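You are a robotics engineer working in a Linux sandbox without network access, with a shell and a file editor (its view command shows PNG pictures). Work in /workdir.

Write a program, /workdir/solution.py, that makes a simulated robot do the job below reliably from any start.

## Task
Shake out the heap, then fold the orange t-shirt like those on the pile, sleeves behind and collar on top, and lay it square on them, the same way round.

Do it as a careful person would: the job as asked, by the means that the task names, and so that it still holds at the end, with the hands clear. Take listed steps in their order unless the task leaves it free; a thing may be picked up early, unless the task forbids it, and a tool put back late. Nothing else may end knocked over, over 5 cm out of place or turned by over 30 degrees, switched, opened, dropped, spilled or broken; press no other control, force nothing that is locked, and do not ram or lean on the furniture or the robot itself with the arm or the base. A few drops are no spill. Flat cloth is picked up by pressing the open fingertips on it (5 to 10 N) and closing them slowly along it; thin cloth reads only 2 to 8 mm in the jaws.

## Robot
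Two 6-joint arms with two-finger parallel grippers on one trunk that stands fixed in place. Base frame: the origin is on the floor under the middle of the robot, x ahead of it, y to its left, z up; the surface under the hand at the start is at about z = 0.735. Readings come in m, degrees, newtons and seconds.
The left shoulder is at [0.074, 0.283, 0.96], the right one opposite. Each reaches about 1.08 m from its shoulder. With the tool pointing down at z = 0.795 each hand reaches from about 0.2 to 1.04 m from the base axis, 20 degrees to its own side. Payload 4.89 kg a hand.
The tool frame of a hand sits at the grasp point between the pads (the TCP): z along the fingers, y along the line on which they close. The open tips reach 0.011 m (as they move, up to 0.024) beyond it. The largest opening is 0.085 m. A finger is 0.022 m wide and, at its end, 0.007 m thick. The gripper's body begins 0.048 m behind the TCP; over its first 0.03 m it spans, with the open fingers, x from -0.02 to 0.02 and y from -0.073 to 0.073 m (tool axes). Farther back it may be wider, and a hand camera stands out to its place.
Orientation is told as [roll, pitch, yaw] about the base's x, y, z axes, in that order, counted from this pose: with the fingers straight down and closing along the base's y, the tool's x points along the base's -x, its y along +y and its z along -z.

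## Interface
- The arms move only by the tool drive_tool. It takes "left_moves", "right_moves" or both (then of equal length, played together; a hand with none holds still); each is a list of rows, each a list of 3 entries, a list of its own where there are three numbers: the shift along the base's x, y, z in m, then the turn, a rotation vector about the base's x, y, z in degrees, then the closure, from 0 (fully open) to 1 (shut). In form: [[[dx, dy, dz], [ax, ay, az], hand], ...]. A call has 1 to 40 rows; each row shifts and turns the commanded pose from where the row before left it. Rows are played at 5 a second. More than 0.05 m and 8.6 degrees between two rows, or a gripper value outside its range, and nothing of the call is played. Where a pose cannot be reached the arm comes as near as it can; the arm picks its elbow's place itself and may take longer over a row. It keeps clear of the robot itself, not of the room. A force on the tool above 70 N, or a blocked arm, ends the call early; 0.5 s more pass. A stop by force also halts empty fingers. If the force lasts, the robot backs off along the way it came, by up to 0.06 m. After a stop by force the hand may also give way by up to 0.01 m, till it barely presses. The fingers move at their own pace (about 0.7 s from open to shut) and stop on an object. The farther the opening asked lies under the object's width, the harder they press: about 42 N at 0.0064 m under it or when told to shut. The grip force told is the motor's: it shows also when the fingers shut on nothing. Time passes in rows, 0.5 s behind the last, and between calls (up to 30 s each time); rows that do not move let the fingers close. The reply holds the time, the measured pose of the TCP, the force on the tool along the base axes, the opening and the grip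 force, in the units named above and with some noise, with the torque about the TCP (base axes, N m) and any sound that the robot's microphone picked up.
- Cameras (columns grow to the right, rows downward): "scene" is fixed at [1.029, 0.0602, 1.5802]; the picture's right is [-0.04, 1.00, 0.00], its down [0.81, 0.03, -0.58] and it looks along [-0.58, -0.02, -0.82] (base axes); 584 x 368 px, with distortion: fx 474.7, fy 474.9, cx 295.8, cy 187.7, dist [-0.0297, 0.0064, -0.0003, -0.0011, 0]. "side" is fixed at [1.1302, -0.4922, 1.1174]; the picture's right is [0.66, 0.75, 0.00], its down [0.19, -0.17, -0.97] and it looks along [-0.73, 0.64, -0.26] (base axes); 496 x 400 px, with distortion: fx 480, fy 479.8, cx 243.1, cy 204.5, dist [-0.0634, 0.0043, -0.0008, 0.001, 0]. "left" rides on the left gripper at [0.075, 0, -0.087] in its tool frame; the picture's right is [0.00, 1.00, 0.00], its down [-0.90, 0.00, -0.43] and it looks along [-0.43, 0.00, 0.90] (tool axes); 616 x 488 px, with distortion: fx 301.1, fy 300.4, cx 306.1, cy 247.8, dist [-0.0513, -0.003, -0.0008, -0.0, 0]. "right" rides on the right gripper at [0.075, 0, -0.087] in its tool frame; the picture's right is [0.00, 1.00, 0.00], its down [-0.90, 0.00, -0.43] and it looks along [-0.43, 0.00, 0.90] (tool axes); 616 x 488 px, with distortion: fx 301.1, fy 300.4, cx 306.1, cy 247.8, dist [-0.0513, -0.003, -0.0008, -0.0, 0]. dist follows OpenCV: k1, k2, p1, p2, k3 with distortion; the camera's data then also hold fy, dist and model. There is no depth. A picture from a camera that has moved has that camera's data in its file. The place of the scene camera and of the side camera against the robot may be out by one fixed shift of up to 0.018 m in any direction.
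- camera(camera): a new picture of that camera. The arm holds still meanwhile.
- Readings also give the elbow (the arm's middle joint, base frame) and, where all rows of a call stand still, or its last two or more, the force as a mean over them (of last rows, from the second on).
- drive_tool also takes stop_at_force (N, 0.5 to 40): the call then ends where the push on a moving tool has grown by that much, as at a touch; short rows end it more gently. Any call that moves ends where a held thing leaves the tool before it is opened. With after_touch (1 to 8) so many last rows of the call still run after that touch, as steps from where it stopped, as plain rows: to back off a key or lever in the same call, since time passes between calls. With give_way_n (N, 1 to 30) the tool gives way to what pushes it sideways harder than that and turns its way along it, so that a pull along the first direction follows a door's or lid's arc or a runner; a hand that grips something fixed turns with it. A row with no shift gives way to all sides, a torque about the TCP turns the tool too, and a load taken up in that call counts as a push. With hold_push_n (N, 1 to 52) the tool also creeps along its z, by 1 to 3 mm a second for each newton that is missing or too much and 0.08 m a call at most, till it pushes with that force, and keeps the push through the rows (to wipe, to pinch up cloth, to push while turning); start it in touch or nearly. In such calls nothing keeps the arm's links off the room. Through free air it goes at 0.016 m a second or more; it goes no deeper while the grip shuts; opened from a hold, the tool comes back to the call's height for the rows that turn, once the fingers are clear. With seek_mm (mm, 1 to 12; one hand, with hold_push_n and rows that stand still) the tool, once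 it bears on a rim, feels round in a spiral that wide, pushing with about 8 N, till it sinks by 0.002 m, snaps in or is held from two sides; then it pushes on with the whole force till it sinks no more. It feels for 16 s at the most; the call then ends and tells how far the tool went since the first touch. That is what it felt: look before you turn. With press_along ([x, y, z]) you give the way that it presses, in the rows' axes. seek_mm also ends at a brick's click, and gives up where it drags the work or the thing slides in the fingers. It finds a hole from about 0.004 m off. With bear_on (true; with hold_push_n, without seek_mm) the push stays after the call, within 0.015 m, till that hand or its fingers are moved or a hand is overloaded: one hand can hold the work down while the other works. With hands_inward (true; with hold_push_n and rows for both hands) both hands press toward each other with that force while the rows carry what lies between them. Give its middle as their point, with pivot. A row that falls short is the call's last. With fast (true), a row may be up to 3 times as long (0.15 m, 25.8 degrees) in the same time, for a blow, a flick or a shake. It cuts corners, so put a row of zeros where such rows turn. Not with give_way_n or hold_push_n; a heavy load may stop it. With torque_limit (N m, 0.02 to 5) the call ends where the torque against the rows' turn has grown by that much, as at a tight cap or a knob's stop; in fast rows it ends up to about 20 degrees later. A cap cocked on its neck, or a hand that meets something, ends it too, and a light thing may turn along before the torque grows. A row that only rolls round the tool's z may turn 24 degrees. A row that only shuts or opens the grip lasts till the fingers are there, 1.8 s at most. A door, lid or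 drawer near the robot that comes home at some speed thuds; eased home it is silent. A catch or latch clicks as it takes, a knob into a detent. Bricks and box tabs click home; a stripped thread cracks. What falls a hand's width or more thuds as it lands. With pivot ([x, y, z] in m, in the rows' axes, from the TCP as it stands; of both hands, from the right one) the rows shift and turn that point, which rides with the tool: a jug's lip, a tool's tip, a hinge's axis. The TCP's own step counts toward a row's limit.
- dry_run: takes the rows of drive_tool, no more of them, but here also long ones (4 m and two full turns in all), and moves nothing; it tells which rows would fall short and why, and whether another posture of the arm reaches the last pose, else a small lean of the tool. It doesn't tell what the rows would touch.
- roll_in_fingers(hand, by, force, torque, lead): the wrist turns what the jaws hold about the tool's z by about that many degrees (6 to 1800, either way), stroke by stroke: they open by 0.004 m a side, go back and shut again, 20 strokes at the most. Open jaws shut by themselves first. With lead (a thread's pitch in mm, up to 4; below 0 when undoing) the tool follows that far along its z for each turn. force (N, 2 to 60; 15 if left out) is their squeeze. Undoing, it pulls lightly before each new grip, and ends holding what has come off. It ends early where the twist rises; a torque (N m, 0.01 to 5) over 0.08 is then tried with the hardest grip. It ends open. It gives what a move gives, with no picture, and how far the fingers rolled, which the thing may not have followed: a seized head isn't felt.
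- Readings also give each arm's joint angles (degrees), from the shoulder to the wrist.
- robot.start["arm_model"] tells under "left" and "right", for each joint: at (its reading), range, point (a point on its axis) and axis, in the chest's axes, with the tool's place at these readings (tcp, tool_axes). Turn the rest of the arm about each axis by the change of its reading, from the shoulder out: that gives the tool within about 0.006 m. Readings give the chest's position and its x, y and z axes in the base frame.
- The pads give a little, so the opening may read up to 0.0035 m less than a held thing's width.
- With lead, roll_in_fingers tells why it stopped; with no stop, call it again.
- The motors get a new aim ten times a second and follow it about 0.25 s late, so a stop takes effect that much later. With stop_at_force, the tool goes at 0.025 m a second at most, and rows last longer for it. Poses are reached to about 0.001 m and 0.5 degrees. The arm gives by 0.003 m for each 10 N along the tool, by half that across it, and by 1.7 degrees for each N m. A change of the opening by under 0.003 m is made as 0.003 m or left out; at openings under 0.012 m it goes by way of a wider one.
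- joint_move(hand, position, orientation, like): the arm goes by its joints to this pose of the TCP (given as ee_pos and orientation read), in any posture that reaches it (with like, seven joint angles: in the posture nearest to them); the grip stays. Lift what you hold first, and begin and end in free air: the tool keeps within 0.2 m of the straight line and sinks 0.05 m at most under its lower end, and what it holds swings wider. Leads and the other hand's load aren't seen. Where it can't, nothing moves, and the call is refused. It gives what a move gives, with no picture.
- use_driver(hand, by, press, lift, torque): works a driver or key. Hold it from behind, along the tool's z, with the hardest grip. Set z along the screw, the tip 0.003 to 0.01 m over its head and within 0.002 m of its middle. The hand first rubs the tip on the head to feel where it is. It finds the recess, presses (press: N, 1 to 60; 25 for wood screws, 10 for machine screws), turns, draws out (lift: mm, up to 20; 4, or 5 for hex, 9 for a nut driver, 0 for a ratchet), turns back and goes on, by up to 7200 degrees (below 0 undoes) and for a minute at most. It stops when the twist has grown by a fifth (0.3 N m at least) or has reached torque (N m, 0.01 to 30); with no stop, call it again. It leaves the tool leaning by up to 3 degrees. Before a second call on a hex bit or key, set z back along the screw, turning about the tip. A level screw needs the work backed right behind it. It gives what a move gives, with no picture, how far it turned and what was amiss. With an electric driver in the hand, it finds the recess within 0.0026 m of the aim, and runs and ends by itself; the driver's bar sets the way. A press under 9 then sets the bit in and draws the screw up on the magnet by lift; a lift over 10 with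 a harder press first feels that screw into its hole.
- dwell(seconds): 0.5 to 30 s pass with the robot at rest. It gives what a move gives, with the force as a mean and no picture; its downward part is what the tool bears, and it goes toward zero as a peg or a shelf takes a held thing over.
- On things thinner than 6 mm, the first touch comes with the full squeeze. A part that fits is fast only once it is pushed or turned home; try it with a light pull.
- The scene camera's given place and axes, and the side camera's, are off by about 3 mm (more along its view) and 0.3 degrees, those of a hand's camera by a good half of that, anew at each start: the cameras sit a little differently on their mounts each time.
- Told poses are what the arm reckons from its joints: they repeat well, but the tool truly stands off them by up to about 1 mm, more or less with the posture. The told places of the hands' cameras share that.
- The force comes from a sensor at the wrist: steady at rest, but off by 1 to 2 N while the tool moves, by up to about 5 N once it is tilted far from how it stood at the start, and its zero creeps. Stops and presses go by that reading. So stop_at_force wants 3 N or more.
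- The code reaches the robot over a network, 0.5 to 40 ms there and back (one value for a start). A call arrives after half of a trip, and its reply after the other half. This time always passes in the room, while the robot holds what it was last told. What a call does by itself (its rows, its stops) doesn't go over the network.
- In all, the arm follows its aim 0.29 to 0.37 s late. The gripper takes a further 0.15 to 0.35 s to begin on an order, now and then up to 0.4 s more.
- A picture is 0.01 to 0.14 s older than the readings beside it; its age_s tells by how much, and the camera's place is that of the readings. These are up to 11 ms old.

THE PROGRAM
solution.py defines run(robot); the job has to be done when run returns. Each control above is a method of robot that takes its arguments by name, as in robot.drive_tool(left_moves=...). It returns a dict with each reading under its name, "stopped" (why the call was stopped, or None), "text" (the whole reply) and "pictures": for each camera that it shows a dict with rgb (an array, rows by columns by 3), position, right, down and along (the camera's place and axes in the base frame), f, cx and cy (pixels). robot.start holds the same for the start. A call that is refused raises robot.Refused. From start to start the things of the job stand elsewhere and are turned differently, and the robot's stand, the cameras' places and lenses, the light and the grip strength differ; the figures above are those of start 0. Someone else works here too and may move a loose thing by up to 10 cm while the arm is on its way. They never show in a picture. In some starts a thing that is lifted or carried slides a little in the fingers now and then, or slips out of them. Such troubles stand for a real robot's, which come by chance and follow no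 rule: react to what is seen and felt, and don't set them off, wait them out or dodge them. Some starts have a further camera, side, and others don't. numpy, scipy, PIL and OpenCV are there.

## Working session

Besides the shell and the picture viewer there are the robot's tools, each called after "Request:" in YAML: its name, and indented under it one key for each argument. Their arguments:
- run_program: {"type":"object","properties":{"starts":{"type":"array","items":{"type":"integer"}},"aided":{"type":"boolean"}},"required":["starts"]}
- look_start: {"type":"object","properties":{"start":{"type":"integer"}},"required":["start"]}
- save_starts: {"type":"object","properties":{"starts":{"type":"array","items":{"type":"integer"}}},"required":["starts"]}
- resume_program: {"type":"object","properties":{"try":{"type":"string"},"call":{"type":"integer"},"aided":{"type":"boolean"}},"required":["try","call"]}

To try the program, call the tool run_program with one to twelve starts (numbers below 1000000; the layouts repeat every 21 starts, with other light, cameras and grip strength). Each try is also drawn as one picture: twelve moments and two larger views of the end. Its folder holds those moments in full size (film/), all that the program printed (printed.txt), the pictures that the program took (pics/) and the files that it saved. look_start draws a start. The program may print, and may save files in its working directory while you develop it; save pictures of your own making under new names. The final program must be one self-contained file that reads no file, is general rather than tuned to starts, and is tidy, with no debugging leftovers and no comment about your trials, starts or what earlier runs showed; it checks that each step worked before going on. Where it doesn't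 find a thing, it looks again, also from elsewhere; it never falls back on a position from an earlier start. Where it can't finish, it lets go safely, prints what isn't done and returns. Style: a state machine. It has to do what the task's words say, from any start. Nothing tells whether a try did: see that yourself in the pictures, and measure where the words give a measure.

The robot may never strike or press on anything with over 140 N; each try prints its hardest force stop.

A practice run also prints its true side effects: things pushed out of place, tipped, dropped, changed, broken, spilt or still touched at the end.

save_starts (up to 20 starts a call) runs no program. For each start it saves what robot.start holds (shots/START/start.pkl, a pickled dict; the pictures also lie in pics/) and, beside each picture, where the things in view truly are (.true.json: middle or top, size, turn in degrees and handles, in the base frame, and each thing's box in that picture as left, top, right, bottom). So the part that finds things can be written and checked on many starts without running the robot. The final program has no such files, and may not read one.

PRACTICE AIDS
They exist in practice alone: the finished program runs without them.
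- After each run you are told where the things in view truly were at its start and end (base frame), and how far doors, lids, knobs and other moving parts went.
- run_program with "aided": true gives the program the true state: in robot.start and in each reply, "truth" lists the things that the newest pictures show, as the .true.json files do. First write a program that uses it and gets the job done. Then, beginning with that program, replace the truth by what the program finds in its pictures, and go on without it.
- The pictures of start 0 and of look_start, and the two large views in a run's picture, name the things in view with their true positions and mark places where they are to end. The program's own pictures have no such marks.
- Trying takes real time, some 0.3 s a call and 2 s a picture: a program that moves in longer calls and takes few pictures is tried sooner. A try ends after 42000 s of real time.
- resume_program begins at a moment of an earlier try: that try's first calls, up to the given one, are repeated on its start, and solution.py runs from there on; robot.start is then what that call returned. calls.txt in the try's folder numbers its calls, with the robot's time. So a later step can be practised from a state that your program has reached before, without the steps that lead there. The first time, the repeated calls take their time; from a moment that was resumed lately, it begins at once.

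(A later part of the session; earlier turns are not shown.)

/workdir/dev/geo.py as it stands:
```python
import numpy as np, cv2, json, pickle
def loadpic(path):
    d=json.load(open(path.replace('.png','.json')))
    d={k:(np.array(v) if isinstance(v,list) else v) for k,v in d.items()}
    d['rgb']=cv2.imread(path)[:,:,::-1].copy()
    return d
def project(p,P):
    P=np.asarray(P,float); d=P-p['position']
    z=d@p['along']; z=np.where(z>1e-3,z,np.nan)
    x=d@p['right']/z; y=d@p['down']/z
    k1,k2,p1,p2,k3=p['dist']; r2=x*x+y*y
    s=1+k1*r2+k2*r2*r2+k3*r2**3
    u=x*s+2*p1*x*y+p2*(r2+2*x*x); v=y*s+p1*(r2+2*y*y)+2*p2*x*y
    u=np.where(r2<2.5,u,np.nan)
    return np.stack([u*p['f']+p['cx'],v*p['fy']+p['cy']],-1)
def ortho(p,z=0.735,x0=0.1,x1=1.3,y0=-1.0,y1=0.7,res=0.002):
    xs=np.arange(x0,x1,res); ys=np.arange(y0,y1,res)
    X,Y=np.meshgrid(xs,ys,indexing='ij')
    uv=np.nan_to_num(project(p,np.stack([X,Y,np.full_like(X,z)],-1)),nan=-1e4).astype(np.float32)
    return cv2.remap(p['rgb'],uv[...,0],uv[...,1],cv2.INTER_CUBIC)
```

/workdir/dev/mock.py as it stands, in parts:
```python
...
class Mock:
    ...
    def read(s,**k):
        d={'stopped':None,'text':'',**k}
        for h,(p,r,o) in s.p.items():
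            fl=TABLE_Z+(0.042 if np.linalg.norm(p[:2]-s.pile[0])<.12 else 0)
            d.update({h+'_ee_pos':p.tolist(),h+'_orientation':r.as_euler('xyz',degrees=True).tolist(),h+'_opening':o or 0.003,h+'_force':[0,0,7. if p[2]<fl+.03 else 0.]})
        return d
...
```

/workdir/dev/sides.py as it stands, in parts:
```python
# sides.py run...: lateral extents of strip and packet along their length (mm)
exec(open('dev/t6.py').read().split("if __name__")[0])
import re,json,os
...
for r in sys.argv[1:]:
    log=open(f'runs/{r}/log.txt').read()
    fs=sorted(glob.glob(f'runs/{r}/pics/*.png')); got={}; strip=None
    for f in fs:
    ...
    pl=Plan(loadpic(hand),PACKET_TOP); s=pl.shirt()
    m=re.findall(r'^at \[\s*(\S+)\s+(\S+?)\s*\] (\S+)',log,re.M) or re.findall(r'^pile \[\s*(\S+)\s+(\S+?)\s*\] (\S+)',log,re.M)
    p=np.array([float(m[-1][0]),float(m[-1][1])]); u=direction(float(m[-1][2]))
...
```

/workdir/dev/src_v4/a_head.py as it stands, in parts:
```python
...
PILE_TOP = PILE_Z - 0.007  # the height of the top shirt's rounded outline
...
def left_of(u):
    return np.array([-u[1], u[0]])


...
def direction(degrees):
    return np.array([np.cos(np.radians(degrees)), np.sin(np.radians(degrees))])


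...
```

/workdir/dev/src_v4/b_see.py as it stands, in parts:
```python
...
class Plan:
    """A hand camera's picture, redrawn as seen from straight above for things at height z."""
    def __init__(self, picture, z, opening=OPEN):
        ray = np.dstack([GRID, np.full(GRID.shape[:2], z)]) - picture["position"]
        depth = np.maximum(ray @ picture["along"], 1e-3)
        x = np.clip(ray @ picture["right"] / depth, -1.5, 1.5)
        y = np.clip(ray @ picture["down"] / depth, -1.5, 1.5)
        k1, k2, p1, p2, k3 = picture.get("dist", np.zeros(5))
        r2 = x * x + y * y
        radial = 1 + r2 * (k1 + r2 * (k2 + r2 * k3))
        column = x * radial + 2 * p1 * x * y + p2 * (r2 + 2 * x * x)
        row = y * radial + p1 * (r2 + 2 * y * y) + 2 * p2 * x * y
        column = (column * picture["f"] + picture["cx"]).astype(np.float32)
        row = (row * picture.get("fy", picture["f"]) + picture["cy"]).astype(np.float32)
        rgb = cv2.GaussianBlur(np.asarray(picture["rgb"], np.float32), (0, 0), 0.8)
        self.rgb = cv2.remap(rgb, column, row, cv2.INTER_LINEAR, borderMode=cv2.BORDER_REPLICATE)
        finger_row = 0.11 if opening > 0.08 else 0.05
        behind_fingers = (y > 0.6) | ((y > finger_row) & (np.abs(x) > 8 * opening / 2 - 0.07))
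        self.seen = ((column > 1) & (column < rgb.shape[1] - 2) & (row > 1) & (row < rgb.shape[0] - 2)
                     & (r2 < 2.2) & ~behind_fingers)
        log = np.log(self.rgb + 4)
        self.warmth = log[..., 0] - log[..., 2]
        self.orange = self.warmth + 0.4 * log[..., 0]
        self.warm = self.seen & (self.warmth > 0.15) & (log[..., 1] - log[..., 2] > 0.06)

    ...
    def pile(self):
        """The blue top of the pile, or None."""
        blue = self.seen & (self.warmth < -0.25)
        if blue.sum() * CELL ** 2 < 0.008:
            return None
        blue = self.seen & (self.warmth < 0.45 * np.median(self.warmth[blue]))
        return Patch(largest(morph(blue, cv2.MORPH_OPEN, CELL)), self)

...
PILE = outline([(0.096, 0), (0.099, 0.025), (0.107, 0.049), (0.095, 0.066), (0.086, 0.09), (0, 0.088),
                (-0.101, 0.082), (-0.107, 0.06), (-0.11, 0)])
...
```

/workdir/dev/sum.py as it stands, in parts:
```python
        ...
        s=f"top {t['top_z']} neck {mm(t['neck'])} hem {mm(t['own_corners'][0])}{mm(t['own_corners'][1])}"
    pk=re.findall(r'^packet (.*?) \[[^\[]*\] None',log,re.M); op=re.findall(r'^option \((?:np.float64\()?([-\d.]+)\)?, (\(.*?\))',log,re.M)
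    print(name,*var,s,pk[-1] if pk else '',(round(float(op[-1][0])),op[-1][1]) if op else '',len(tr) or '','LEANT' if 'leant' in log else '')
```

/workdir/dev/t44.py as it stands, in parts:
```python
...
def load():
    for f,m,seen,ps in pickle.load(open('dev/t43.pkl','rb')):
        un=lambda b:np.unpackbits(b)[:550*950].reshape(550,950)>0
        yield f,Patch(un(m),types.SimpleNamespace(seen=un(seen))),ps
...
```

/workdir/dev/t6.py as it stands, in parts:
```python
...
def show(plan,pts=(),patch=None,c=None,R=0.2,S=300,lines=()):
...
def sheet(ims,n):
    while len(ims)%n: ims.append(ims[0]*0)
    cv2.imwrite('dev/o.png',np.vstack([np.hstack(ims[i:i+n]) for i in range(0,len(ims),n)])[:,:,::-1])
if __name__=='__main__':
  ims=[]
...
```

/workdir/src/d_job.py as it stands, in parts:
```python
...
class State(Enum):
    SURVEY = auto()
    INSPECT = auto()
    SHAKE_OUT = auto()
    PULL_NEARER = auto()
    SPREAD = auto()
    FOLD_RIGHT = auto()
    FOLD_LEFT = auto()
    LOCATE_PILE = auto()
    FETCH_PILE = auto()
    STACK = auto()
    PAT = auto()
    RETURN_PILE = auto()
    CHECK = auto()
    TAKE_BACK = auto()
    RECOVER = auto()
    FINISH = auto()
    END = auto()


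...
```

Request:
run_program:
  starts: [4200,4206,4209,4214,12,4203,4208,4205,4210,4216,4211,4217]
  aided: true

```text
start 4200: the program ran to its end; ended at 418 s after 252 calls; force stops 0; side effects: none; picture: runs/033_start4200/film.png
truly, at the start (base frame, m): orange t-shirt middle [0.716, -0.04, 0.767], its own corners (two of the hem, then the upper outer ends) [[0.717, 0.039, 0.736], [0.72, -0.033, 0.736], [0.614, -0.082, 0.736], [0.797, 0.009, 0.736]], the middle of its top edge [0.687, -0.122, 0.74], 21% lying open; folded blue t-shirt middle [0.527, -0.364, 0.766], turned -86.0 degrees; folded grey t-shirt middle [0.532, -0.366, 0.745], turned -87.0 degrees
truly, at the end (base frame, m): orange t-shirt middle [0.521, -0.364, 0.791], its own corners (two of the hem, then the upper outer ends) [[0.605, -0.314, 0.786], [0.606, -0.396, 0.781], [0.571, -0.4, 0.804], [0.574, -0.368, 0.794]], the middle of its top edge [0.637, -0.355, 0.779], 28% lying open; folded blue t-shirt middle [0.527, -0.365, 0.766], turned -86.0 degrees; folded grey t-shirt middle [0.532, -0.366, 0.745], turned -87.0 degrees
The shirt lies folded on the pile.

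start 4206: the program ran to its end; ended at 386 s after 230 calls; force stops 0; side effects: none; picture: runs/033_start4206/film.png
truly, at the start (base frame, m): orange t-shirt middle [0.52, 0.031, 0.767], its own corners (two of the hem, then the upper outer ends) [[0.523, 0.11, 0.736], [0.524, 0.037, 0.736], [0.417, -0.008, 0.736], [0.602, 0.078, 0.736]], the middle of its top edge [0.489, -0.05, 0.74], 21% lying open; folded blue t-shirt middle [0.371, -0.345, 0.766], turned -74.0 degrees; folded grey t-shirt middle [0.375, -0.345, 0.745], turned -75.0 degrees
truly, at the end (base frame, m): orange t-shirt middle [0.367, -0.35, 0.79], its own corners (two of the hem, then the upper outer ends) [[0.451, -0.298, 0.787], [0.474, -0.359, 0.781], [0.406, -0.36, 0.79], [0.406, -0.354, 0.795]], the middle of its top edge [0.473, -0.316, 0.778], 26% lying open; folded blue t-shirt middle [0.371, -0.345, 0.766], turned -74.0 degrees; folded grey t-shirt middle [0.375, -0.345, 0.745], turned -75.0 degrees
The shirt lies folded on the pile.

start 4209: the program ran to its end; ended at 343 s after 210 calls; force stops 0; side effects: none; picture: runs/033_start4209/film.png
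truly, at the start (base frame, m): orange t-shirt middle [0.747, 0.008, 0.767], its own corners (two of the hem, then the upper outer ends) [[0.775, 0.083, 0.736], [0.753, 0.013, 0.736], [0.637, 0.003, 0.736], [0.84, 0.027, 0.736]], the middle of its top edge [0.693, -0.059, 0.74], 20% lying open; folded blue t-shirt middle [0.527, -0.263, 0.766], turned -101.0 degrees; folded grey t-shirt middle [0.527, -0.274, 0.745], turned -102.0 degrees
truly, at the end (base frame, m): orange t-shirt middle [0.525, -0.263, 0.789], its own corners (two of the hem, then the upper outer ends) [[0.609, -0.25, 0.787], [0.591, -0.329, 0.781], [0.577, -0.251, 0.788], [0.582, -0.295, 0.788]], the middle of its top edge [0.643, -0.278, 0.777], 29% lying open; folded blue t-shirt middle [0.527, -0.263, 0.766], turned -101.0 degrees; folded grey t-shirt middle [0.527, -0.274, 0.745], turned -102.0 degrees
The shirt lies folded on the pile.

start 4214: the program ran to its end; ended at 370 s after 232 calls; force stops 0; side effects: none; picture: runs/033_start4214/film.png
truly, at the start (base frame, m): orange t-shirt middle [0.587, 0.037, 0.767], its own corners (two of the hem, then the upper outer ends) [[0.593, 0.116, 0.736], [0.591, 0.043, 0.736], [0.482, 0.001, 0.736], [0.671, 0.08, 0.736]], the middle of its top edge [0.553, -0.043, 0.74], 21% lying open; folded blue t-shirt middle [0.411, -0.433, 0.766], turned -122.0 degrees; folded grey t-shirt middle [0.407, -0.433, 0.745], turned -124.0 degrees
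truly, at the end (base frame, m): orange t-shirt middle [0.448, -0.459, 0.786], its own corners (two of the hem, then the upper outer ends) [[0.543, -0.484, 0.76], [0.5, -0.548, 0.76], [0.479, -0.489, 0.781], [0.472, -0.502, 0.79]], the middle of its top edge [0.533, -0.507, 0.755], 26% lying open; folded blue t-shirt middle [0.411, -0.433, 0.766], turned -122.0 degrees; folded grey t-shirt middle [0.407, -0.433, 0.745], turned -124.0 degrees
The shirt lies folded on the pile.

start 12: the program ran to its end; ended at 409 s after 261 calls; force stops 0; side effects: none; picture: runs/033_start12/film.png
truly, at the start (base frame, m): orange t-shirt middle [0.611, -0.178, 0.767], its own corners (two of the hem, then the upper outer ends) [[0.595, -0.1, 0.736], [0.613, -0.171, 0.736], [0.52, -0.24, 0.736], [0.679, -0.113, 0.736]], the middle of its top edge [0.6, -0.264, 0.74], 21% lying open; folded blue t-shirt middle [0.439, -0.522, 0.766], turned -65.0 degrees; folded grey t-shirt middle [0.443, -0.529, 0.745], turned -66.0 degrees
truly, at the end (base frame, m): orange t-shirt middle [0.441, -0.527, 0.789], its own corners (two of the hem, then the upper outer ends) [[0.504, -0.445, 0.781], [0.542, -0.542, 0.781], [0.479, -0.486, 0.786], [0.515, -0.506, 0.784]], the middle of its top edge [0.548, -0.491, 0.778], 29% lying open; folded blue t-shirt middle [0.439, -0.522, 0.766], turned -65.0 degrees; folded grey t-shirt middle [0.443, -0.529, 0.745], turned -66.0 degrees
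The folded shirt is not neat enough: sticking out.
The folded shirt is not neat enough: sticking out.
TAKE_BACK has been tried too often.
Not done: the shirt does not lie neatly folded on the pile.

start 4203: the program ran to its end; ended at 377 s after 230 calls; force stops 0; side effects: none; picture: runs/033_start4203/film.png
truly, at the start (base frame, m): orange t-shirt middle [0.664, 0.061, 0.767], its own corners (two of the hem, then the upper outer ends) [[0.64, 0.137, 0.736], [0.666, 0.069, 0.736], [0.58, -0.011, 0.736], [0.725, 0.133, 0.736]], the middle of its top edge [0.662, -0.026, 0.74], 21% lying open; folded blue t-shirt middle [0.452, -0.362, 0.766], turned -85.0 degrees; folded grey t-shirt middle [0.457, -0.364, 0.745], turned -86.0 degrees
truly, at the end (base frame, m): orange t-shirt middle [0.442, -0.366, 0.79], its own corners (two of the hem, then the upper outer ends) [[0.531, -0.318, 0.785], [0.528, -0.392, 0.783], [0.478, -0.377, 0.8], [0.503, -0.355, 0.782]], the middle of its top edge [0.555, -0.362, 0.778], 27% lying open; folded blue t-shirt middle [0.452, -0.362, 0.766], turned -85.0 degrees; folded grey t-shirt middle [0.457, -0.364, 0.745], turned -86.0 degrees
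STACK: the left hand holds no cloth
The shirt lies folded on the pile.

start 4208: the program ran to its end; ended at 345 s after 230 calls; force stops 0; side effects: none; picture: runs/033_start4208/film.png
truly, at the start (base frame, m): orange t-shirt middle [0.726, 0.048, 0.767], its own corners (two of the hem, then the upper outer ends) [[0.725, 0.127, 0.736], [0.73, 0.054, 0.736], [0.626, 0.002, 0.736], [0.805, 0.099, 0.736]], the middle of its top edge [0.7, -0.035, 0.74], 20% lying open; folded blue t-shirt middle [0.534, -0.225, 0.766], turned -77.0 degrees; folded grey t-shirt middle [0.538, -0.223, 0.745], turned -79.0 degrees
truly, at the end (base frame, m): orange t-shirt middle [0.527, -0.224, 0.791], its own corners (two of the hem, then the upper outer ends) [[0.607, -0.155, 0.786], [0.625, -0.248, 0.782], [0.564, -0.199, 0.781], [0.585, -0.248, 0.794]], the middle of its top edge [0.637, -0.196, 0.778], 27% lying open; folded blue t-shirt middle [0.534, -0.225, 0.766], turned -77.0 degrees; folded grey t-shirt middle [0.538, -0.223, 0.745], turned -79.0 degrees
STACK: a move fell short (the held thing left the tool)
The shirt lies folded on the pile.

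start 4205: the program ran to its end; ended at 241 s after 158 calls; force stops 0; side effects: none; picture: runs/033_start4205/film.png
truly, at the start (base frame, m): orange t-shirt middle [0.621, -0.002, 0.767], its own corners (two of the hem, then the upper outer ends) [[0.599, 0.074, 0.736], [0.623, 0.005, 0.736], [0.535, -0.072, 0.736], [0.684, 0.068, 0.736]], the middle of its top edge [0.617, -0.089, 0.74], 21% lying open; folded blue t-shirt middle [0.441, -0.456, 0.766], turned -117.0 degrees; folded grey t-shirt middle [0.438, -0.456, 0.745], turned -118.0 degrees
truly, at the end (base frame, m): orange t-shirt middle [0.438, -0.457, 0.788], its own corners (two of the hem, then the upper outer ends) [[0.539, -0.448, 0.781], [0.505, -0.529, 0.785], [0.497, -0.462, 0.781], [0.473, -0.507, 0.789]], the middle of its top edge [0.531, -0.516, 0.778], 29% lying open; folded blue t-shirt middle [0.441, -0.456, 0.766], turned -117.0 degrees; folded grey t-shirt middle [0.438, -0.456, 0.745], turned -118.0 degrees
FOLD_RIGHT: the left hand holds no cloth
The shirt lies folded on the pile.

start 4210: the program ran to its end; ended at 381 s after 245 calls; force stops 0; side effects: none; picture: runs/033_start4210/film.png
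truly, at the start (base frame, m): orange t-shirt middle [0.759, -0.094, 0.767], its own corners (two of the hem, then the upper outer ends) [[0.723, -0.024, 0.736], [0.759, -0.086, 0.736], [0.688, -0.179, 0.736], [0.807, -0.013, 0.736]], the middle of its top edge [0.772, -0.18, 0.74], 21% lying open; folded blue t-shirt middle [0.616, -0.439, 0.766], turned -84.0 degrees; folded grey t-shirt middle [0.621, -0.439, 0.745], turned -85.0 degrees
truly, at the end (base frame, m): orange t-shirt middle [0.609, -0.439, 0.79], its own corners (two of the hem, then the upper outer ends) [[0.691, -0.368, 0.784], [0.699, -0.465, 0.782], [0.637, -0.418, 0.788], [0.655, -0.424, 0.782]], the middle of its top edge [0.721, -0.428, 0.778], 28% lying open; folded blue t-shirt middle [0.616, -0.439, 0.766], turned -84.0 degrees; folded grey t-shirt middle [0.621, -0.439, 0.745], turned -85.0 degrees
SHAKE_OUT: the left hand holds no cloth
SPREAD: the left hand holds no cloth
The shirt lies folded on the pile.

start 4216: the program ran to its end; ended at 574 s after 333 calls; force stops 0; side effects: none; picture: runs/033_start4216/film.png
truly, at the start (base frame, m): orange t-shirt middle [0.632, 0.066, 0.767], its own corners (two of the hem, then the upper outer ends) [[0.637, 0.145, 0.736], [0.636, 0.072, 0.736], [0.528, 0.029, 0.736], [0.715, 0.111, 0.736]], the middle of its top edge [0.599, -0.015, 0.74], 21% lying open; folded blue t-shirt middle [0.383, -0.368, 0.766], turned -57.0 degrees; folded grey t-shirt middle [0.386, -0.375, 0.745], turned -58.0 degrees
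truly, at the end (base frame, m): orange t-shirt middle [0.382, -0.369, 0.79], its own corners (two of the hem, then the upper outer ends) [[0.438, -0.287, 0.785], [0.481, -0.356, 0.791], [0.422, -0.345, 0.782], [0.393, -0.33, 0.784]], the middle of its top edge [0.479, -0.311, 0.778], 28% lying open; folded blue t-shirt middle [0.383, -0.368, 0.766], turned -57.0 degrees; folded grey t-shirt middle [0.386, -0.375, 0.745], turned -58.0 degrees
SPREAD: the right hand holds no cloth
The shirt lies folded on the pile.

start 4211: the program ran to its end; ended at 401 s after 289 calls; force stops 0; side effects: none; picture: runs/033_start4211/film.png
truly, at the start (base frame, m): orange t-shirt middle [0.563, -0.116, 0.767], its own corners (two of the hem, then the upper outer ends) [[0.573, -0.037, 0.736], [0.567, -0.11, 0.736], [0.456, -0.146, 0.736], [0.648, -0.076, 0.736]], the middle of its top edge [0.525, -0.194, 0.74], 20% lying open; folded blue t-shirt middle [0.409, -0.495, 0.766], turned -66.0 degrees; folded grey t-shirt middle [0.412, -0.501, 0.745], turned -67.0 degrees
truly, at the end (base frame, m): orange t-shirt middle [0.405, -0.501, 0.789], its own corners (two of the hem, then the upper outer ends) [[0.465, -0.427, 0.782], [0.506, -0.503, 0.784], [0.439, -0.447, 0.785], [0.47, -0.523, 0.793]], the middle of its top edge [0.517, -0.467, 0.778], 29% lying open; folded blue t-shirt middle [0.409, -0.495, 0.766], turned -66.0 degrees; folded grey t-shirt middle [0.412, -0.501, 0.745], turned -67.0 degrees
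FOLD_LEFT: the left hand holds no cloth
PULL_NEARER: the left hand holds no cloth
PULL_NEARER: the left hand holds no cloth
The shirt lies folded on the pile.

start 4217: the program ran to its end; ended at 392 s after 234 calls; force stops 0; side effects: none; picture: runs/033_start4217/film.png
truly, at the start (base frame, m): orange t-shirt middle [0.581, 0.082, 0.767], its own corners (two of the hem, then the upper outer ends) [[0.567, 0.16, 0.736], [0.583, 0.089, 0.736], [0.488, 0.022, 0.736], [0.651, 0.145, 0.736]], the middle of its top edge [0.568, -0.004, 0.74], 20% lying open; folded blue t-shirt middle [0.346, -0.361, 0.766], turned -94.0 degrees; folded grey t-shirt middle [0.347, -0.369, 0.745], turned -95.0 degrees
truly, at the end (base frame, m): orange t-shirt middle [0.346, -0.358, 0.789], its own corners (two of the hem, then the upper outer ends) [[0.431, -0.316, 0.785], [0.436, -0.385, 0.789], [0.398, -0.346, 0.781], [0.401, -0.374, 0.791]], the middle of its top edge [0.457, -0.372, 0.777], 29% lying open; folded blue t-shirt middle [0.346, -0.361, 0.766], turned -94.0 degrees; folded grey t-shirt middle [0.347, -0.369, 0.745], turned -95.0 degrees
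The folded shirt is not neat enough: sticking out.
The folded shirt is not neat enough: sticking out.
TAKE_BACK has been tried too often.
Not done: the shirt does not lie neatly folded on the pile.
```

```bash
cd /workdir; for r in runs/033*; do echo "$r $(grep variant $r/log.txt)"; grep -E '^(== |!!|INJ)' $r/log.txt | grep -v -E 'INSPECT' | sed 's/== //' | tr '\n' ' ' | sed 's/SHAKE_OUT/SH/g; s/FOLD_RIGHT/FR/g; s/FOLD_LEFT/FL/g; s/LOCATE_PILE/LP/g'; echo; grep -E '^(packet|faults|follow|pile)' $r/log.txt | sed 's/np.float64//g; s/array//g' | cut -c1-170; done
```

```text
runs/033_start12 variant back
SURVEY SH SPREAD FR FL LP STACK PAT CHECK TAKE_BACK SH SH SH SPREAD SPREAD SH SPREAD FR FL LP STACK PAT CHECK TAKE_BACK 
pile [ 0.44  -0.523] 26.0709 0.0012
follow [(([-0.001,  0.004]), (-0.3), (0.0013)), (([0.003, 0.002]), (-0.4), (0.002))]
packet [-0.105  0.128 -0.114  0.089] [0.233 0.203] fill 0.8417 misfit 0.0196 out 0.0172 [ 0.406 -0.546] None
faults [0.783 1.148 0.812 0.053]
pile [ 0.44  -0.523] 26.0632 0.0012
follow [(([-0.001,  0.003]), (-0.4), (0.0013)), (([0.003, 0.002]), (-0.8), (0.0038))]
packet [-0.109  0.119 -0.112  0.1  ] [0.229 0.212] fill 0.8293 misfit 0.0231 out 0.0158 [ 0.402 -0.548] None
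faults [0.924 1.056 0.875 0.055]
runs/033_start4200 variant back
SURVEY SH SPREAD FR FL LP STACK PAT CHECK TAKE_BACK SH SH SPREAD SPREAD SH SPREAD SH SPREAD FR FL LP STACK PAT CHECK FINISH 
pile [ 0.527 -0.363] 4.9039 0.0011
follow [(([-0.002, -0.001]), (-0.1), (0.0013)), (([ 0.001, -0.001]), (-0.1), (0.0015))]
packet [-0.113  0.12  -0.095  0.095] [0.233 0.19 ] fill 0.8664 misfit 0.0054 out 0.0087 [ 0.481 -0.368] None
faults [0.215 0.579 0.685 0.036]
pile [ 0.527 -0.363] 4.8931 0.0011
follow [(([-0.002, -0.   ]), (-0.1), (0.0013)), (([ 0.001, -0.001]), (-0.1), (0.0014))]
packet [-0.112  0.121 -0.103  0.093] [0.233 0.196] fill 0.8604 misfit 0.0083 out 0.0112 [ 0.478 -0.362] None
faults [0.333 0.745 0.716 0.419]
runs/033_start4203 variant ('stack', 2, 0.6, 'left')
SURVEY SH SPREAD FR FL LP STACK INJECT !! the left hand holds no cloth RECOVER SH SH SH SH SH SPREAD SPREAD FR FL LP STACK PAT CHECK FINISH 
pile [ 0.449 -0.362] 5.7926 0.0011
pile [ 0.449 -0.362] 5.7532 0.0011
follow [(([ 0.001, -0.001]), (-0.4), (0.0011)), (([ 0.005, -0.001]), (0.1), (0.0012))]
packet [-0.119  0.112 -0.097  0.091] [0.232 0.189] fill 0.8621 misfit 0.0048 out 0.0092 [ 0.399 -0.365] None
faults [0.192 0.616 0.707 0.201]
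runs/033_start4205 variant ('fold_right', 1, 0.5, 'left')
SURVEY SH SPREAD FR INJECT !! the left hand holds no cloth RECOVER SH SPREAD SPREAD SPREAD FR FL LP STACK PAT CHECK FINISH 
pile [ 0.441 -0.457] -26.2438 0.0011
follow [(([-0.002, -0.002]), (-0.7), (0.0046)), (([ 0.003, -0.002]), (-1.7), (0.0046))]
packet [-0.111  0.115 -0.104  0.104] [0.226 0.208] fill 0.8274 misfit 0.0189 out 0.0139 [ 0.397 -0.444] None
faults [0.756 0.928 0.885 0.359]
runs/033_start4206 variant back
SURVEY SH SPREAD FR FL LP STACK PAT CHECK TAKE_BACK SH SH SPREAD SPREAD SH SPREAD FR FL LP STACK PAT CHECK FINISH 
pile [ 0.371 -0.347] 16.9765 0.0011
follow [(([0.002, 0.001]), (-0.4), (0.0014)), (([0.004, 0.003]), (-0.0), (0.0014))]
packet [-0.102  0.121 -0.109  0.081] [0.223 0.19 ] fill 0.876 misfit 0.0145 out 0.0087 [ 0.326 -0.372] None
faults [0.58  0.58  0.636 0.044]
pile [ 0.371 -0.347] 16.9493 0.0011
follow [(([0.001, 0.   ]), (-0.3), (0.0011)), (([0.004, 0.002]), (-0.1), (0.0012))]
packet [-0.107  0.116 -0.091  0.094] [0.223 0.185] fill 0.8737 misfit 0.0074 out 0.0104 [ 0.324 -0.365] None
faults [0.294 0.695 0.648 0.151]
runs/033_start4208 variant ('stack', 3, 0.5, 'right')
SURVEY SH SPREAD FR FL LP STACK INJECT !! a move fell short (the held thing left the tool) RECOVER SH SH SH SPREAD SH PULL_NEARER SPREAD FR FL LP STACK PAT CHECK FINISH 
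pile [ 0.532 -0.225] 13.4047 0.0011
follow [(([0.003, 0.   ]), (-0.0), (0.0011)), (([0.002, 0.002]), (0.0), (0.0014))]
pile [ 0.532 -0.225] 13.3743 0.0011
follow [(([0.004, 0.001]), (0.0), (0.0011)), (([0.002, 0.001]), (0.1), (0.0015))]
packet [-0.11   0.115 -0.093  0.101] [0.225 0.194] fill 0.8582 misfit 0.0064 out 0.0106 [ 0.476 -0.237] None
faults [0.256 0.708 0.727 0.083]
runs/033_start4209 variant back
SURVEY SH SPREAD FR FL LP STACK PAT CHECK TAKE_BACK SH SPREAD SPREAD SH SPREAD FR FL LP STACK PAT CHECK FINISH 
pile [ 0.528 -0.265] -9.7618 0.0012
follow [(([0.   , 0.001]), (-0.2), (0.0009)), (([0.002, 0.002]), (0.0), (0.0016))]
packet [-0.112  0.127 -0.097  0.09 ] [0.238 0.187] fill 0.8691 misfit 0.0121 out 0.0101 [ 0.487 -0.251] None
faults [0.484 0.67  0.671 0.493]
pile [ 0.528 -0.265] -9.718 0.0012
follow [(([-0.   ,  0.001]), (-0.3), (0.0009)), (([0.002, 0.002]), (-0.0), (0.0017))]
packet [-0.109  0.125 -0.096  0.094] [0.234 0.19 ] fill 0.8771 misfit 0.0108 out 0.0093 [ 0.488 -0.251] None
faults [0.432 0.619 0.63  0.309]
runs/033_start4210 variant ('shake_out', 3, 0.5, 'left')
SURVEY SH INJECT !! the left hand holds no cloth RECOVER SH SPREAD SPREAD SPREAD !! the left hand holds no cloth RECOVER FR SH SPREAD SPREAD SH SPREAD SPREAD FR FL LP STACK PAT CHECK FINISH 
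pile [ 0.615 -0.437] 7.1716 0.0012
pile [ 0.615 -0.437] 7.0565 0.0011
follow [(([0.03 , 0.001]), (3.3), (0.0067)), (([ 0.005, -0.003]), (-1.7), (0.0044))]
packet [-0.115  0.116 -0.1    0.105] [0.231 0.205] fill 0.8301 misfit 0.0165 out 0.0148 [ 0.567 -0.447] None
faults [0.66  0.983 0.871 0.245]
runs/033_start4211 variant ('fold_left', 1, 0.4, 'left')
SURVEY SH SPREAD FR FL INJECT !! the left hand holds no cloth RECOVER SH SH PULL_NEARER !! the left hand holds no cloth RECOVER SH PULL_NEARER !! the left hand holds no cloth RECOVER SH PULL_NEARER SH SH SH SH SH SPREAD FR FL LP STACK PAT CHECK FINISH 
pile [ 0.407 -0.498] 24.6257 0.0012
follow [(([0.004, 0.003]), (-0.1), (0.0011)), (([0.006, 0.001]), (-0.4), (0.0012))]
packet [-0.111  0.123 -0.1    0.1  ] [0.234 0.2  ] fill 0.8421 misfit 0.0106 out 0.0107 [ 0.36  -0.519] None
faults [0.423 0.714 0.81  0.105]
runs/033_start4214 variant back
SURVEY SH SPREAD FR FL LP STACK PAT CHECK TAKE_BACK SH SH SPREAD SPREAD SH SPREAD FR FL LP STACK PAT CHECK FINISH 
pile [ 0.408 -0.433] -31.4292 0.0011
follow [(([-0.001,  0.001]), (-0.4), (0.0043)), (([ 0.005, -0.005]), (-1.6), (0.0047))]
packet [-0.116  0.119 -0.087  0.102] [0.235 0.189] fill 0.8556 misfit 0.0077 out 0.0137 [ 0.368 -0.402] None
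faults [0.307 0.911 0.74  0.062]
pile [ 0.408 -0.432] -31.4199 0.0011
follow [(([ 0.046, -0.026]), (-1.6), (0.011)), (([ 0.041, -0.031]), (-1.1), (0.0108))]
follow [(([0.004, 0.006]), (0.0), (0.0049))]
packet [-0.11   0.097 -0.084  0.094] [0.207 0.178] fill 0.8845 misfit 0.0217 out 0.0065 [ 0.414 -0.427] None
faults [0.866 0.434 0.592 0.505]
runs/033_start4216 variant ('spread', 1, 0.6, 'right')
SURVEY SH SPREAD INJECT !! the right hand holds no cloth RECOVER SH SH SH SH SH SH SH SH SPREAD SPREAD SPREAD SH SH SH SH SH SPREAD FR FL LP STACK PAT CHECK FINISH 
pile [ 0.38 -0.37] 33.7974 0.001
follow [(([0.003, 0.001]), (-0.4), (0.0011)), (([0.008, 0.001]), (-0.1), (0.0013))]
packet [-0.107  0.119 -0.1    0.094] [0.226 0.194] fill 0.8727 misfit 0.0077 out 0.0106 [ 0.336 -0.397] None
faults [0.31  0.704 0.653 0.119]
runs/033_start4217 variant none
SURVEY SH SPREAD FR FL LP STACK PAT CHECK TAKE_BACK SH SH SH SPREAD SPREAD SPREAD FR FL LP STACK PAT CHECK TAKE_BACK 
pile [ 0.346 -0.359] -3.352 0.001
follow [(([ 0.003, -0.003]), (0.1), (0.0012)), (([ 0.002, -0.002]), (0.2), (0.0013))]
packet [-0.106  0.119 -0.101  0.109] [0.225 0.21 ] fill 0.8384 misfit 0.0213 out 0.0173 [ 0.304 -0.361] None
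faults [0.85  1.153 0.829 0.224]
pile [ 0.346 -0.359] -3.2878 0.0011
follow [(([ 0.003, -0.003]), (0.1), (0.0011)), (([ 0.003, -0.002]), (-0.0), (0.0012))]
packet [-0.108  0.118 -0.097  0.107] [0.226 0.204] fill 0.8387 misfit 0.0146 out 0.0188 [ 0.305 -0.367] None
faults [0.583 1.253 0.827 0.672]
```

```bash
cd /workdir && S=300 python3 dev/fin.py $(ls runs | grep ^033)
```

```text
(no output)
```

View /workdir/dev/o.png

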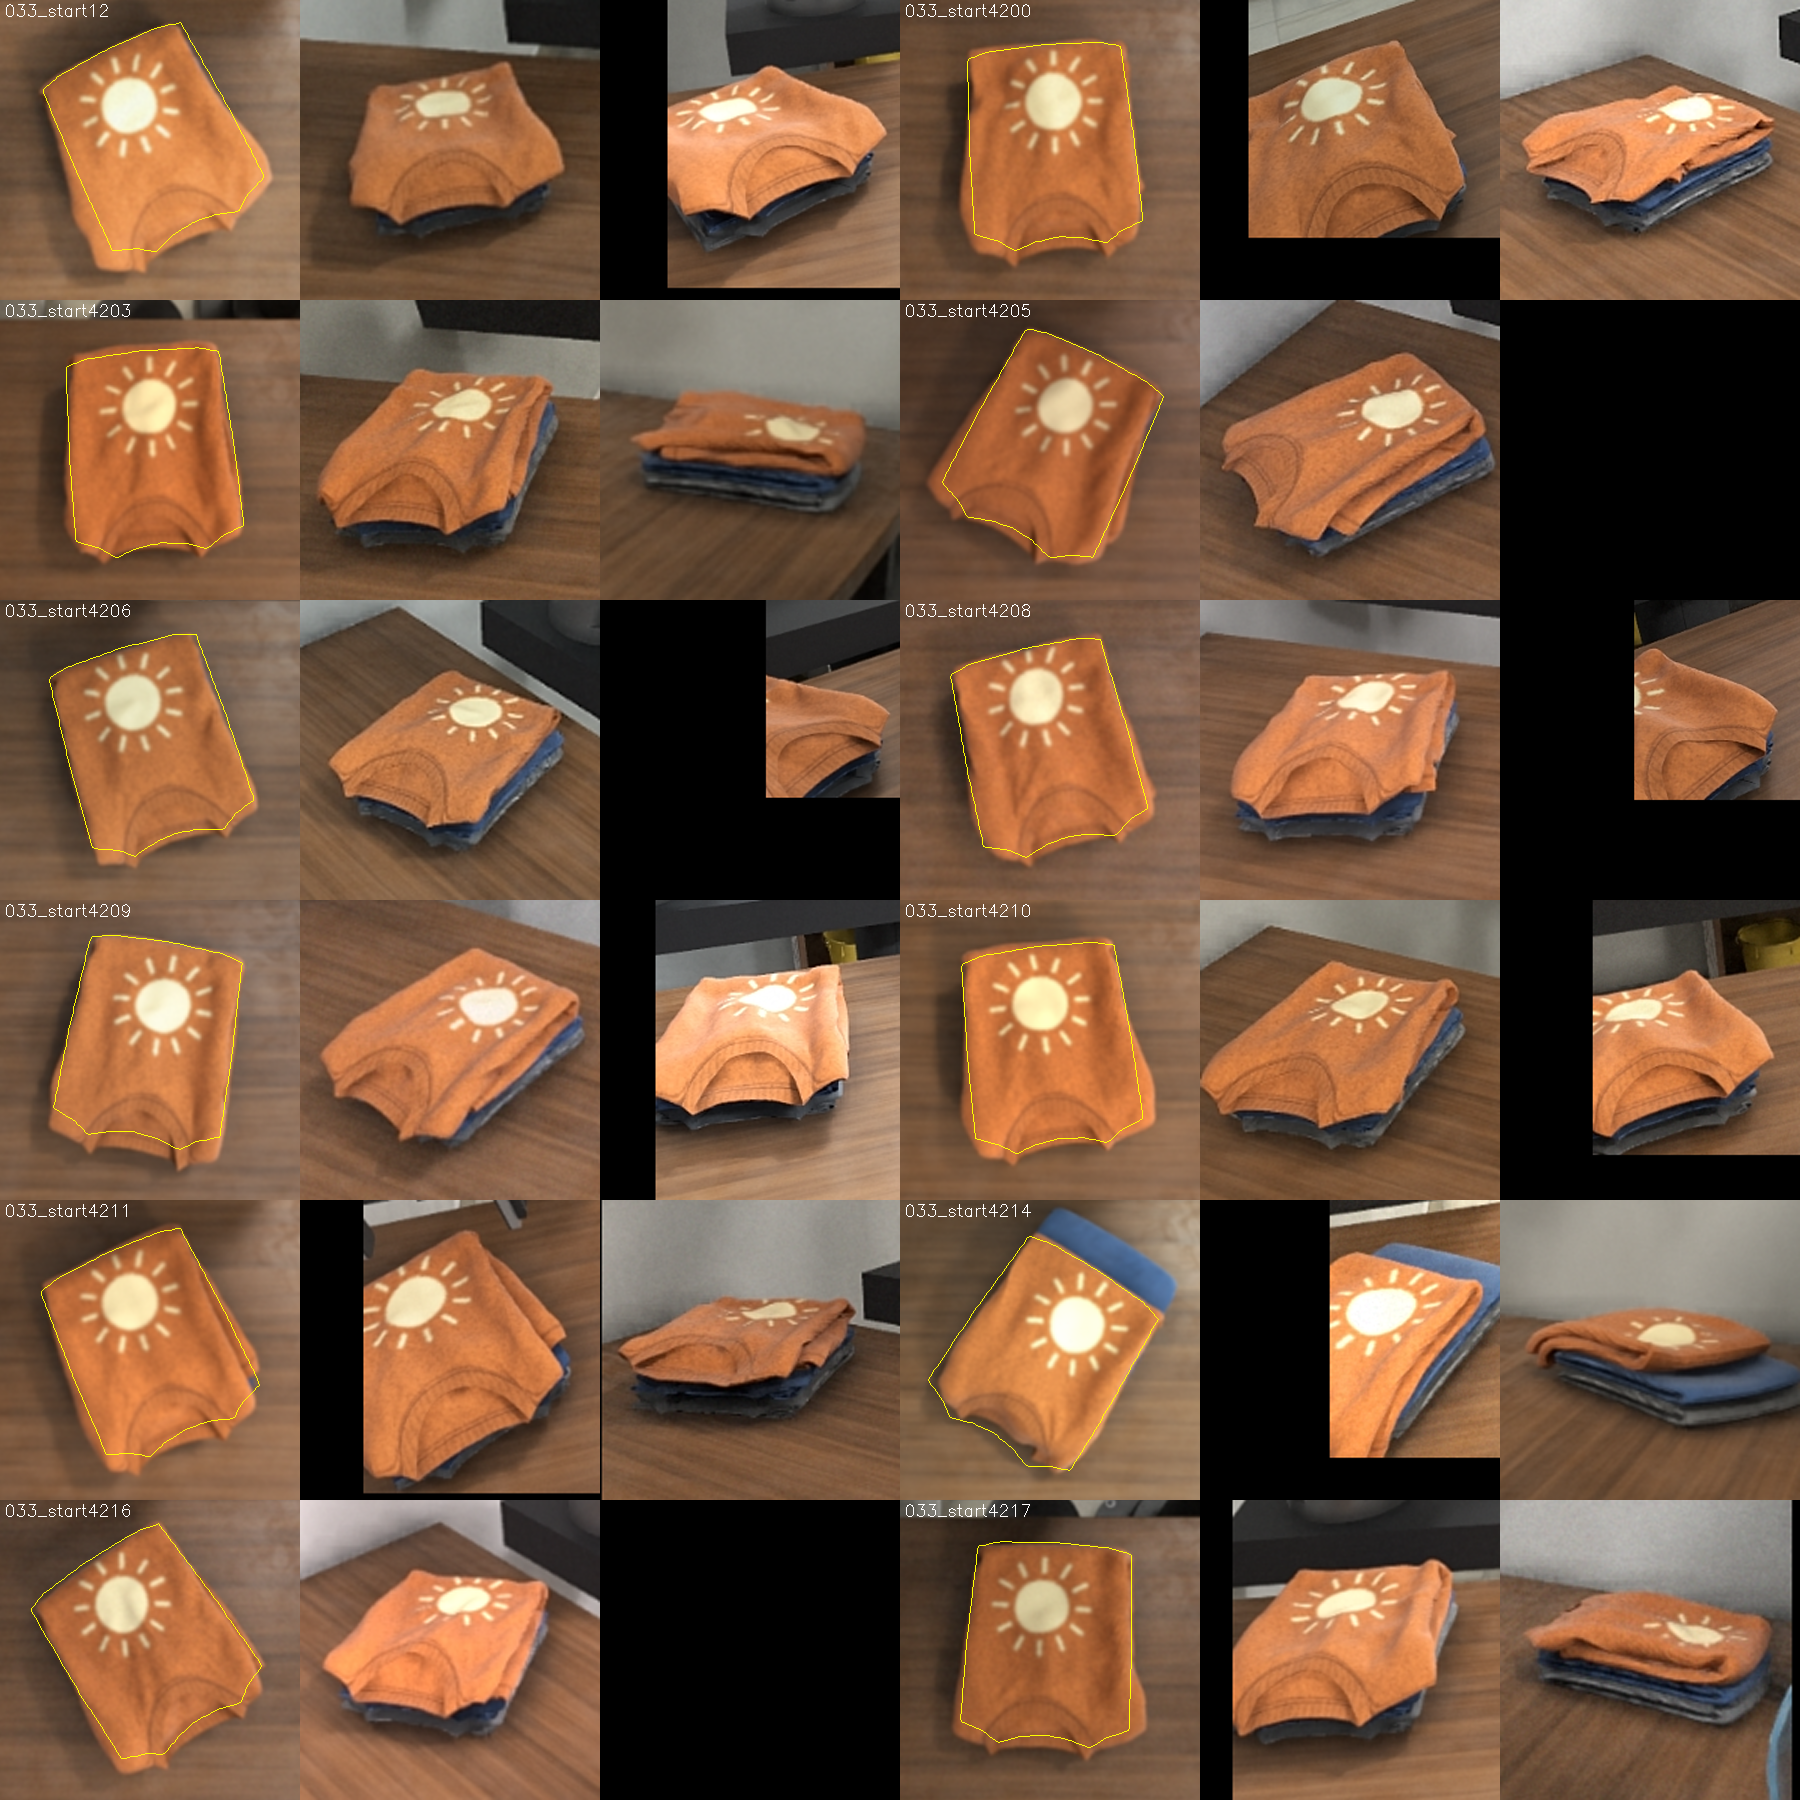

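```bash
cd /workdir && tac runs/033_start4214/log.txt | awk '/== STACK/{print; exit} {print}' | tac | grep -v truth | cut -c1-220; ls runs/033_start4214/pics/*.png | tail -12
```

```text
== STACK
option (np.float64(0.0), (12, 12)) 0
 #204 t=328.7 r7 l[0.567 0.028 0.827][  0 -12 -91] Fz0.6 o59.9 g0 r[ 0.563 -0.109  0.825][  0 -12  89] Fz1.0 o60.3 g0 
 #207 t=331.0 r56 l[0.567 0.014 0.76 ][  0 -12 -91] Fz4.1 o59.9 g1 r[ 0.564 -0.095  0.759][  0 -12  89] Fz9.0 o60.7 g2 
 #208 t=331.9 r27 l[0.567 0.014 0.759][  0 -12 -91] Fz7.3 o60.3 g1 r[ 0.564 -0.095  0.759][  0 -12  89] Fz8.9 o60.7 g2 
OFF [array([ 0.001, -0.   ,  0.005]), array([-0.   , -0.   ,  0.003])]
 #209 t=338.3 r221 l[0.567 0.014 0.764][  0 -12 -91] Fz5.2 o7.8 g10 r[ 0.564 -0.095  0.764][  0 -12  89] Fz8.3 o8.1 g21 
OFF [array([ 0.001, -0.001,  0.005]), array([-0.   , -0.   ,  0.003])]
 #210 t=340.3 r74 l[0.567 0.019 1.051][  0 -10 -91] Fz-0.3 o7.8 g9 r[ 0.563 -0.1    1.049][  0 -10  89] Fz-0.3 o7.0 g19 
 #211 t=344.6 r130 l[ 0.525 -0.435  1.035][  26   -9 -126] Fz1.1 o7.0 g8 r[ 0.462 -0.535  1.033][-27  -9  63] Fz0.7 o7.0 g19 
follow [(array([ 0.046, -0.026]), np.float64(-1.6), np.float64(0.011)), (array([ 0.041, -0.031]), np.float64(-1.1), np.float64(0.0108))]
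 #215 t=346.2 r43 l[ 0.562 -0.465  1.032][  40   -8 -129] Fz1.9 o7.0 g8 r[ 0.497 -0.564  1.029][-40  -7  64] Fz1.0 o7.0 g19 
follow [(array([0.004, 0.006]), np.float64(0.0), np.float64(0.0049))]
 #218 t=349.3 r109 l[ 0.415 -0.372  0.832][   0  -10 -122] Fz-0.1 o7.0 g8 r[ 0.351 -0.471  0.83 ][  0 -10  57] Fz1.1 o6.7 g18 
 #219 t=351.6 r68 l[ 0.412 -0.37   0.892][   0  -10 -122] Fz-0.3 o35.2 g0 r[ 0.347 -0.469  0.89 ][  0 -10  57] Fz0.5 o34.8 g0 
== PAT
 #221 t=355.8 r9 l[0.52  0.38  1.081][0 0 0] Fz-0.5 o85.1 g0 r[ 0.366 -0.411  0.907][  0   0 -32] Fz0.4 o84.7 g0 
 #222 t=363.8 r188 r[ 0.398 -0.431  0.86 ][  0   0 -33] Fz-0.5 o30.3 g0 
== INSPECT
 #224 t=366.4 r6 l[0.52  0.38  1.081][0 0 0] Fz0.7 o85.1 g0 r[ 0.54  -0.463  1.234][ 0 12  0] Fz-0.4 o85.1 g0 
== CHECK
 #227 t=368.0 r3 l[0.52  0.38  1.081][0 0 0] Fz0.4 o85.1 g0 r[ 0.534 -0.463  1.134][ 0 12  0] Fz0.2 o85.1 g0 
at [ 0.449 -0.463] -32.5232
packet [-0.11   0.097 -0.084  0.094] [0.207 0.178] fill 0.8845 misfit 0.0217 out 0.0065 [ 0.414 -0.427] None
faults [0.866 0.434 0.592 0.505]
== FINISH
 #230 t=369.7 r3 l[0.52  0.38  1.081][0 0 0] Fz0.3 o85.1 g0 r[ 0.519 -0.38   1.078][0 0 0] Fz0.5 o85.1 g0 
runs/033_start4214/pics/234_left.png
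runs/033_start4214/pics/237_right.png
runs/033_start4214/pics/240_left.png
runs/033_start4214/pics/241_right.png
runs/033_start4214/pics/248_left.png
runs/033_start4214/pics/249_right.png
runs/033_start4214/pics/252_left.png
runs/033_start4214/pics/253_right.png
runs/033_start4214/pics/262_right.png
runs/033_start4214/pics/265_right.png
runs/033_start4214/pics/268_side.png
runs/033_start4214/pics/269_scene.png
```

```bash
cd /workdir && cat > dev/t50.py <<'E'
exec(open('dev/t6.py').read().split("if __name__")[0])
import json,re
ims=[]
def pairs(r):
    fs=sorted(glob.glob(f'runs/{r}/pics/*.png')); out=[]
    for a,b in zip(fs,fs[1:]):
        if a.endswith('left.png') and b.endswith('right.png'):
            ja,jb=[json.load(open(f[:-3]+'json')) for f in (a,b)]
            if 1.05<ja['position'][2]<1.16 and 1.05<jb['position'][2]<1.16 and np.linalg.norm(np.subtract(ja['position'],jb['position']))<0.4: out.append((a,b))
    return out
if __name__=='__main__':
  for r in sys.argv[1:]:
    log=open(f'runs/{r}/log.txt').read(); m=re.findall(r'^pile \[\s*(\S+)\s+(\S+?)\s*\] (\S+)',log,re.M)[-1]
    p=np.array([float(m[0]),float(m[1])]); u=direction(float(m[2]))
    for pr in pairs(r):
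        for f in pr:
            pic=loadpic(f); pl=Plan(pic,PILE_TOP,0.0); pa=pl.pile()
            ims.append(cv2.resize(pic['rgb'],(400,400))); ims.append(show(pl,patch=pa,c=p,R=0.2,S=400,lines=[p+PILE[:,:2]@np.vstack([u,left_of(u)])]))
  sheet(ims,4)
E
python3 dev/t50.py 033_start4214 033_start4210
```

```text
(no output)
```

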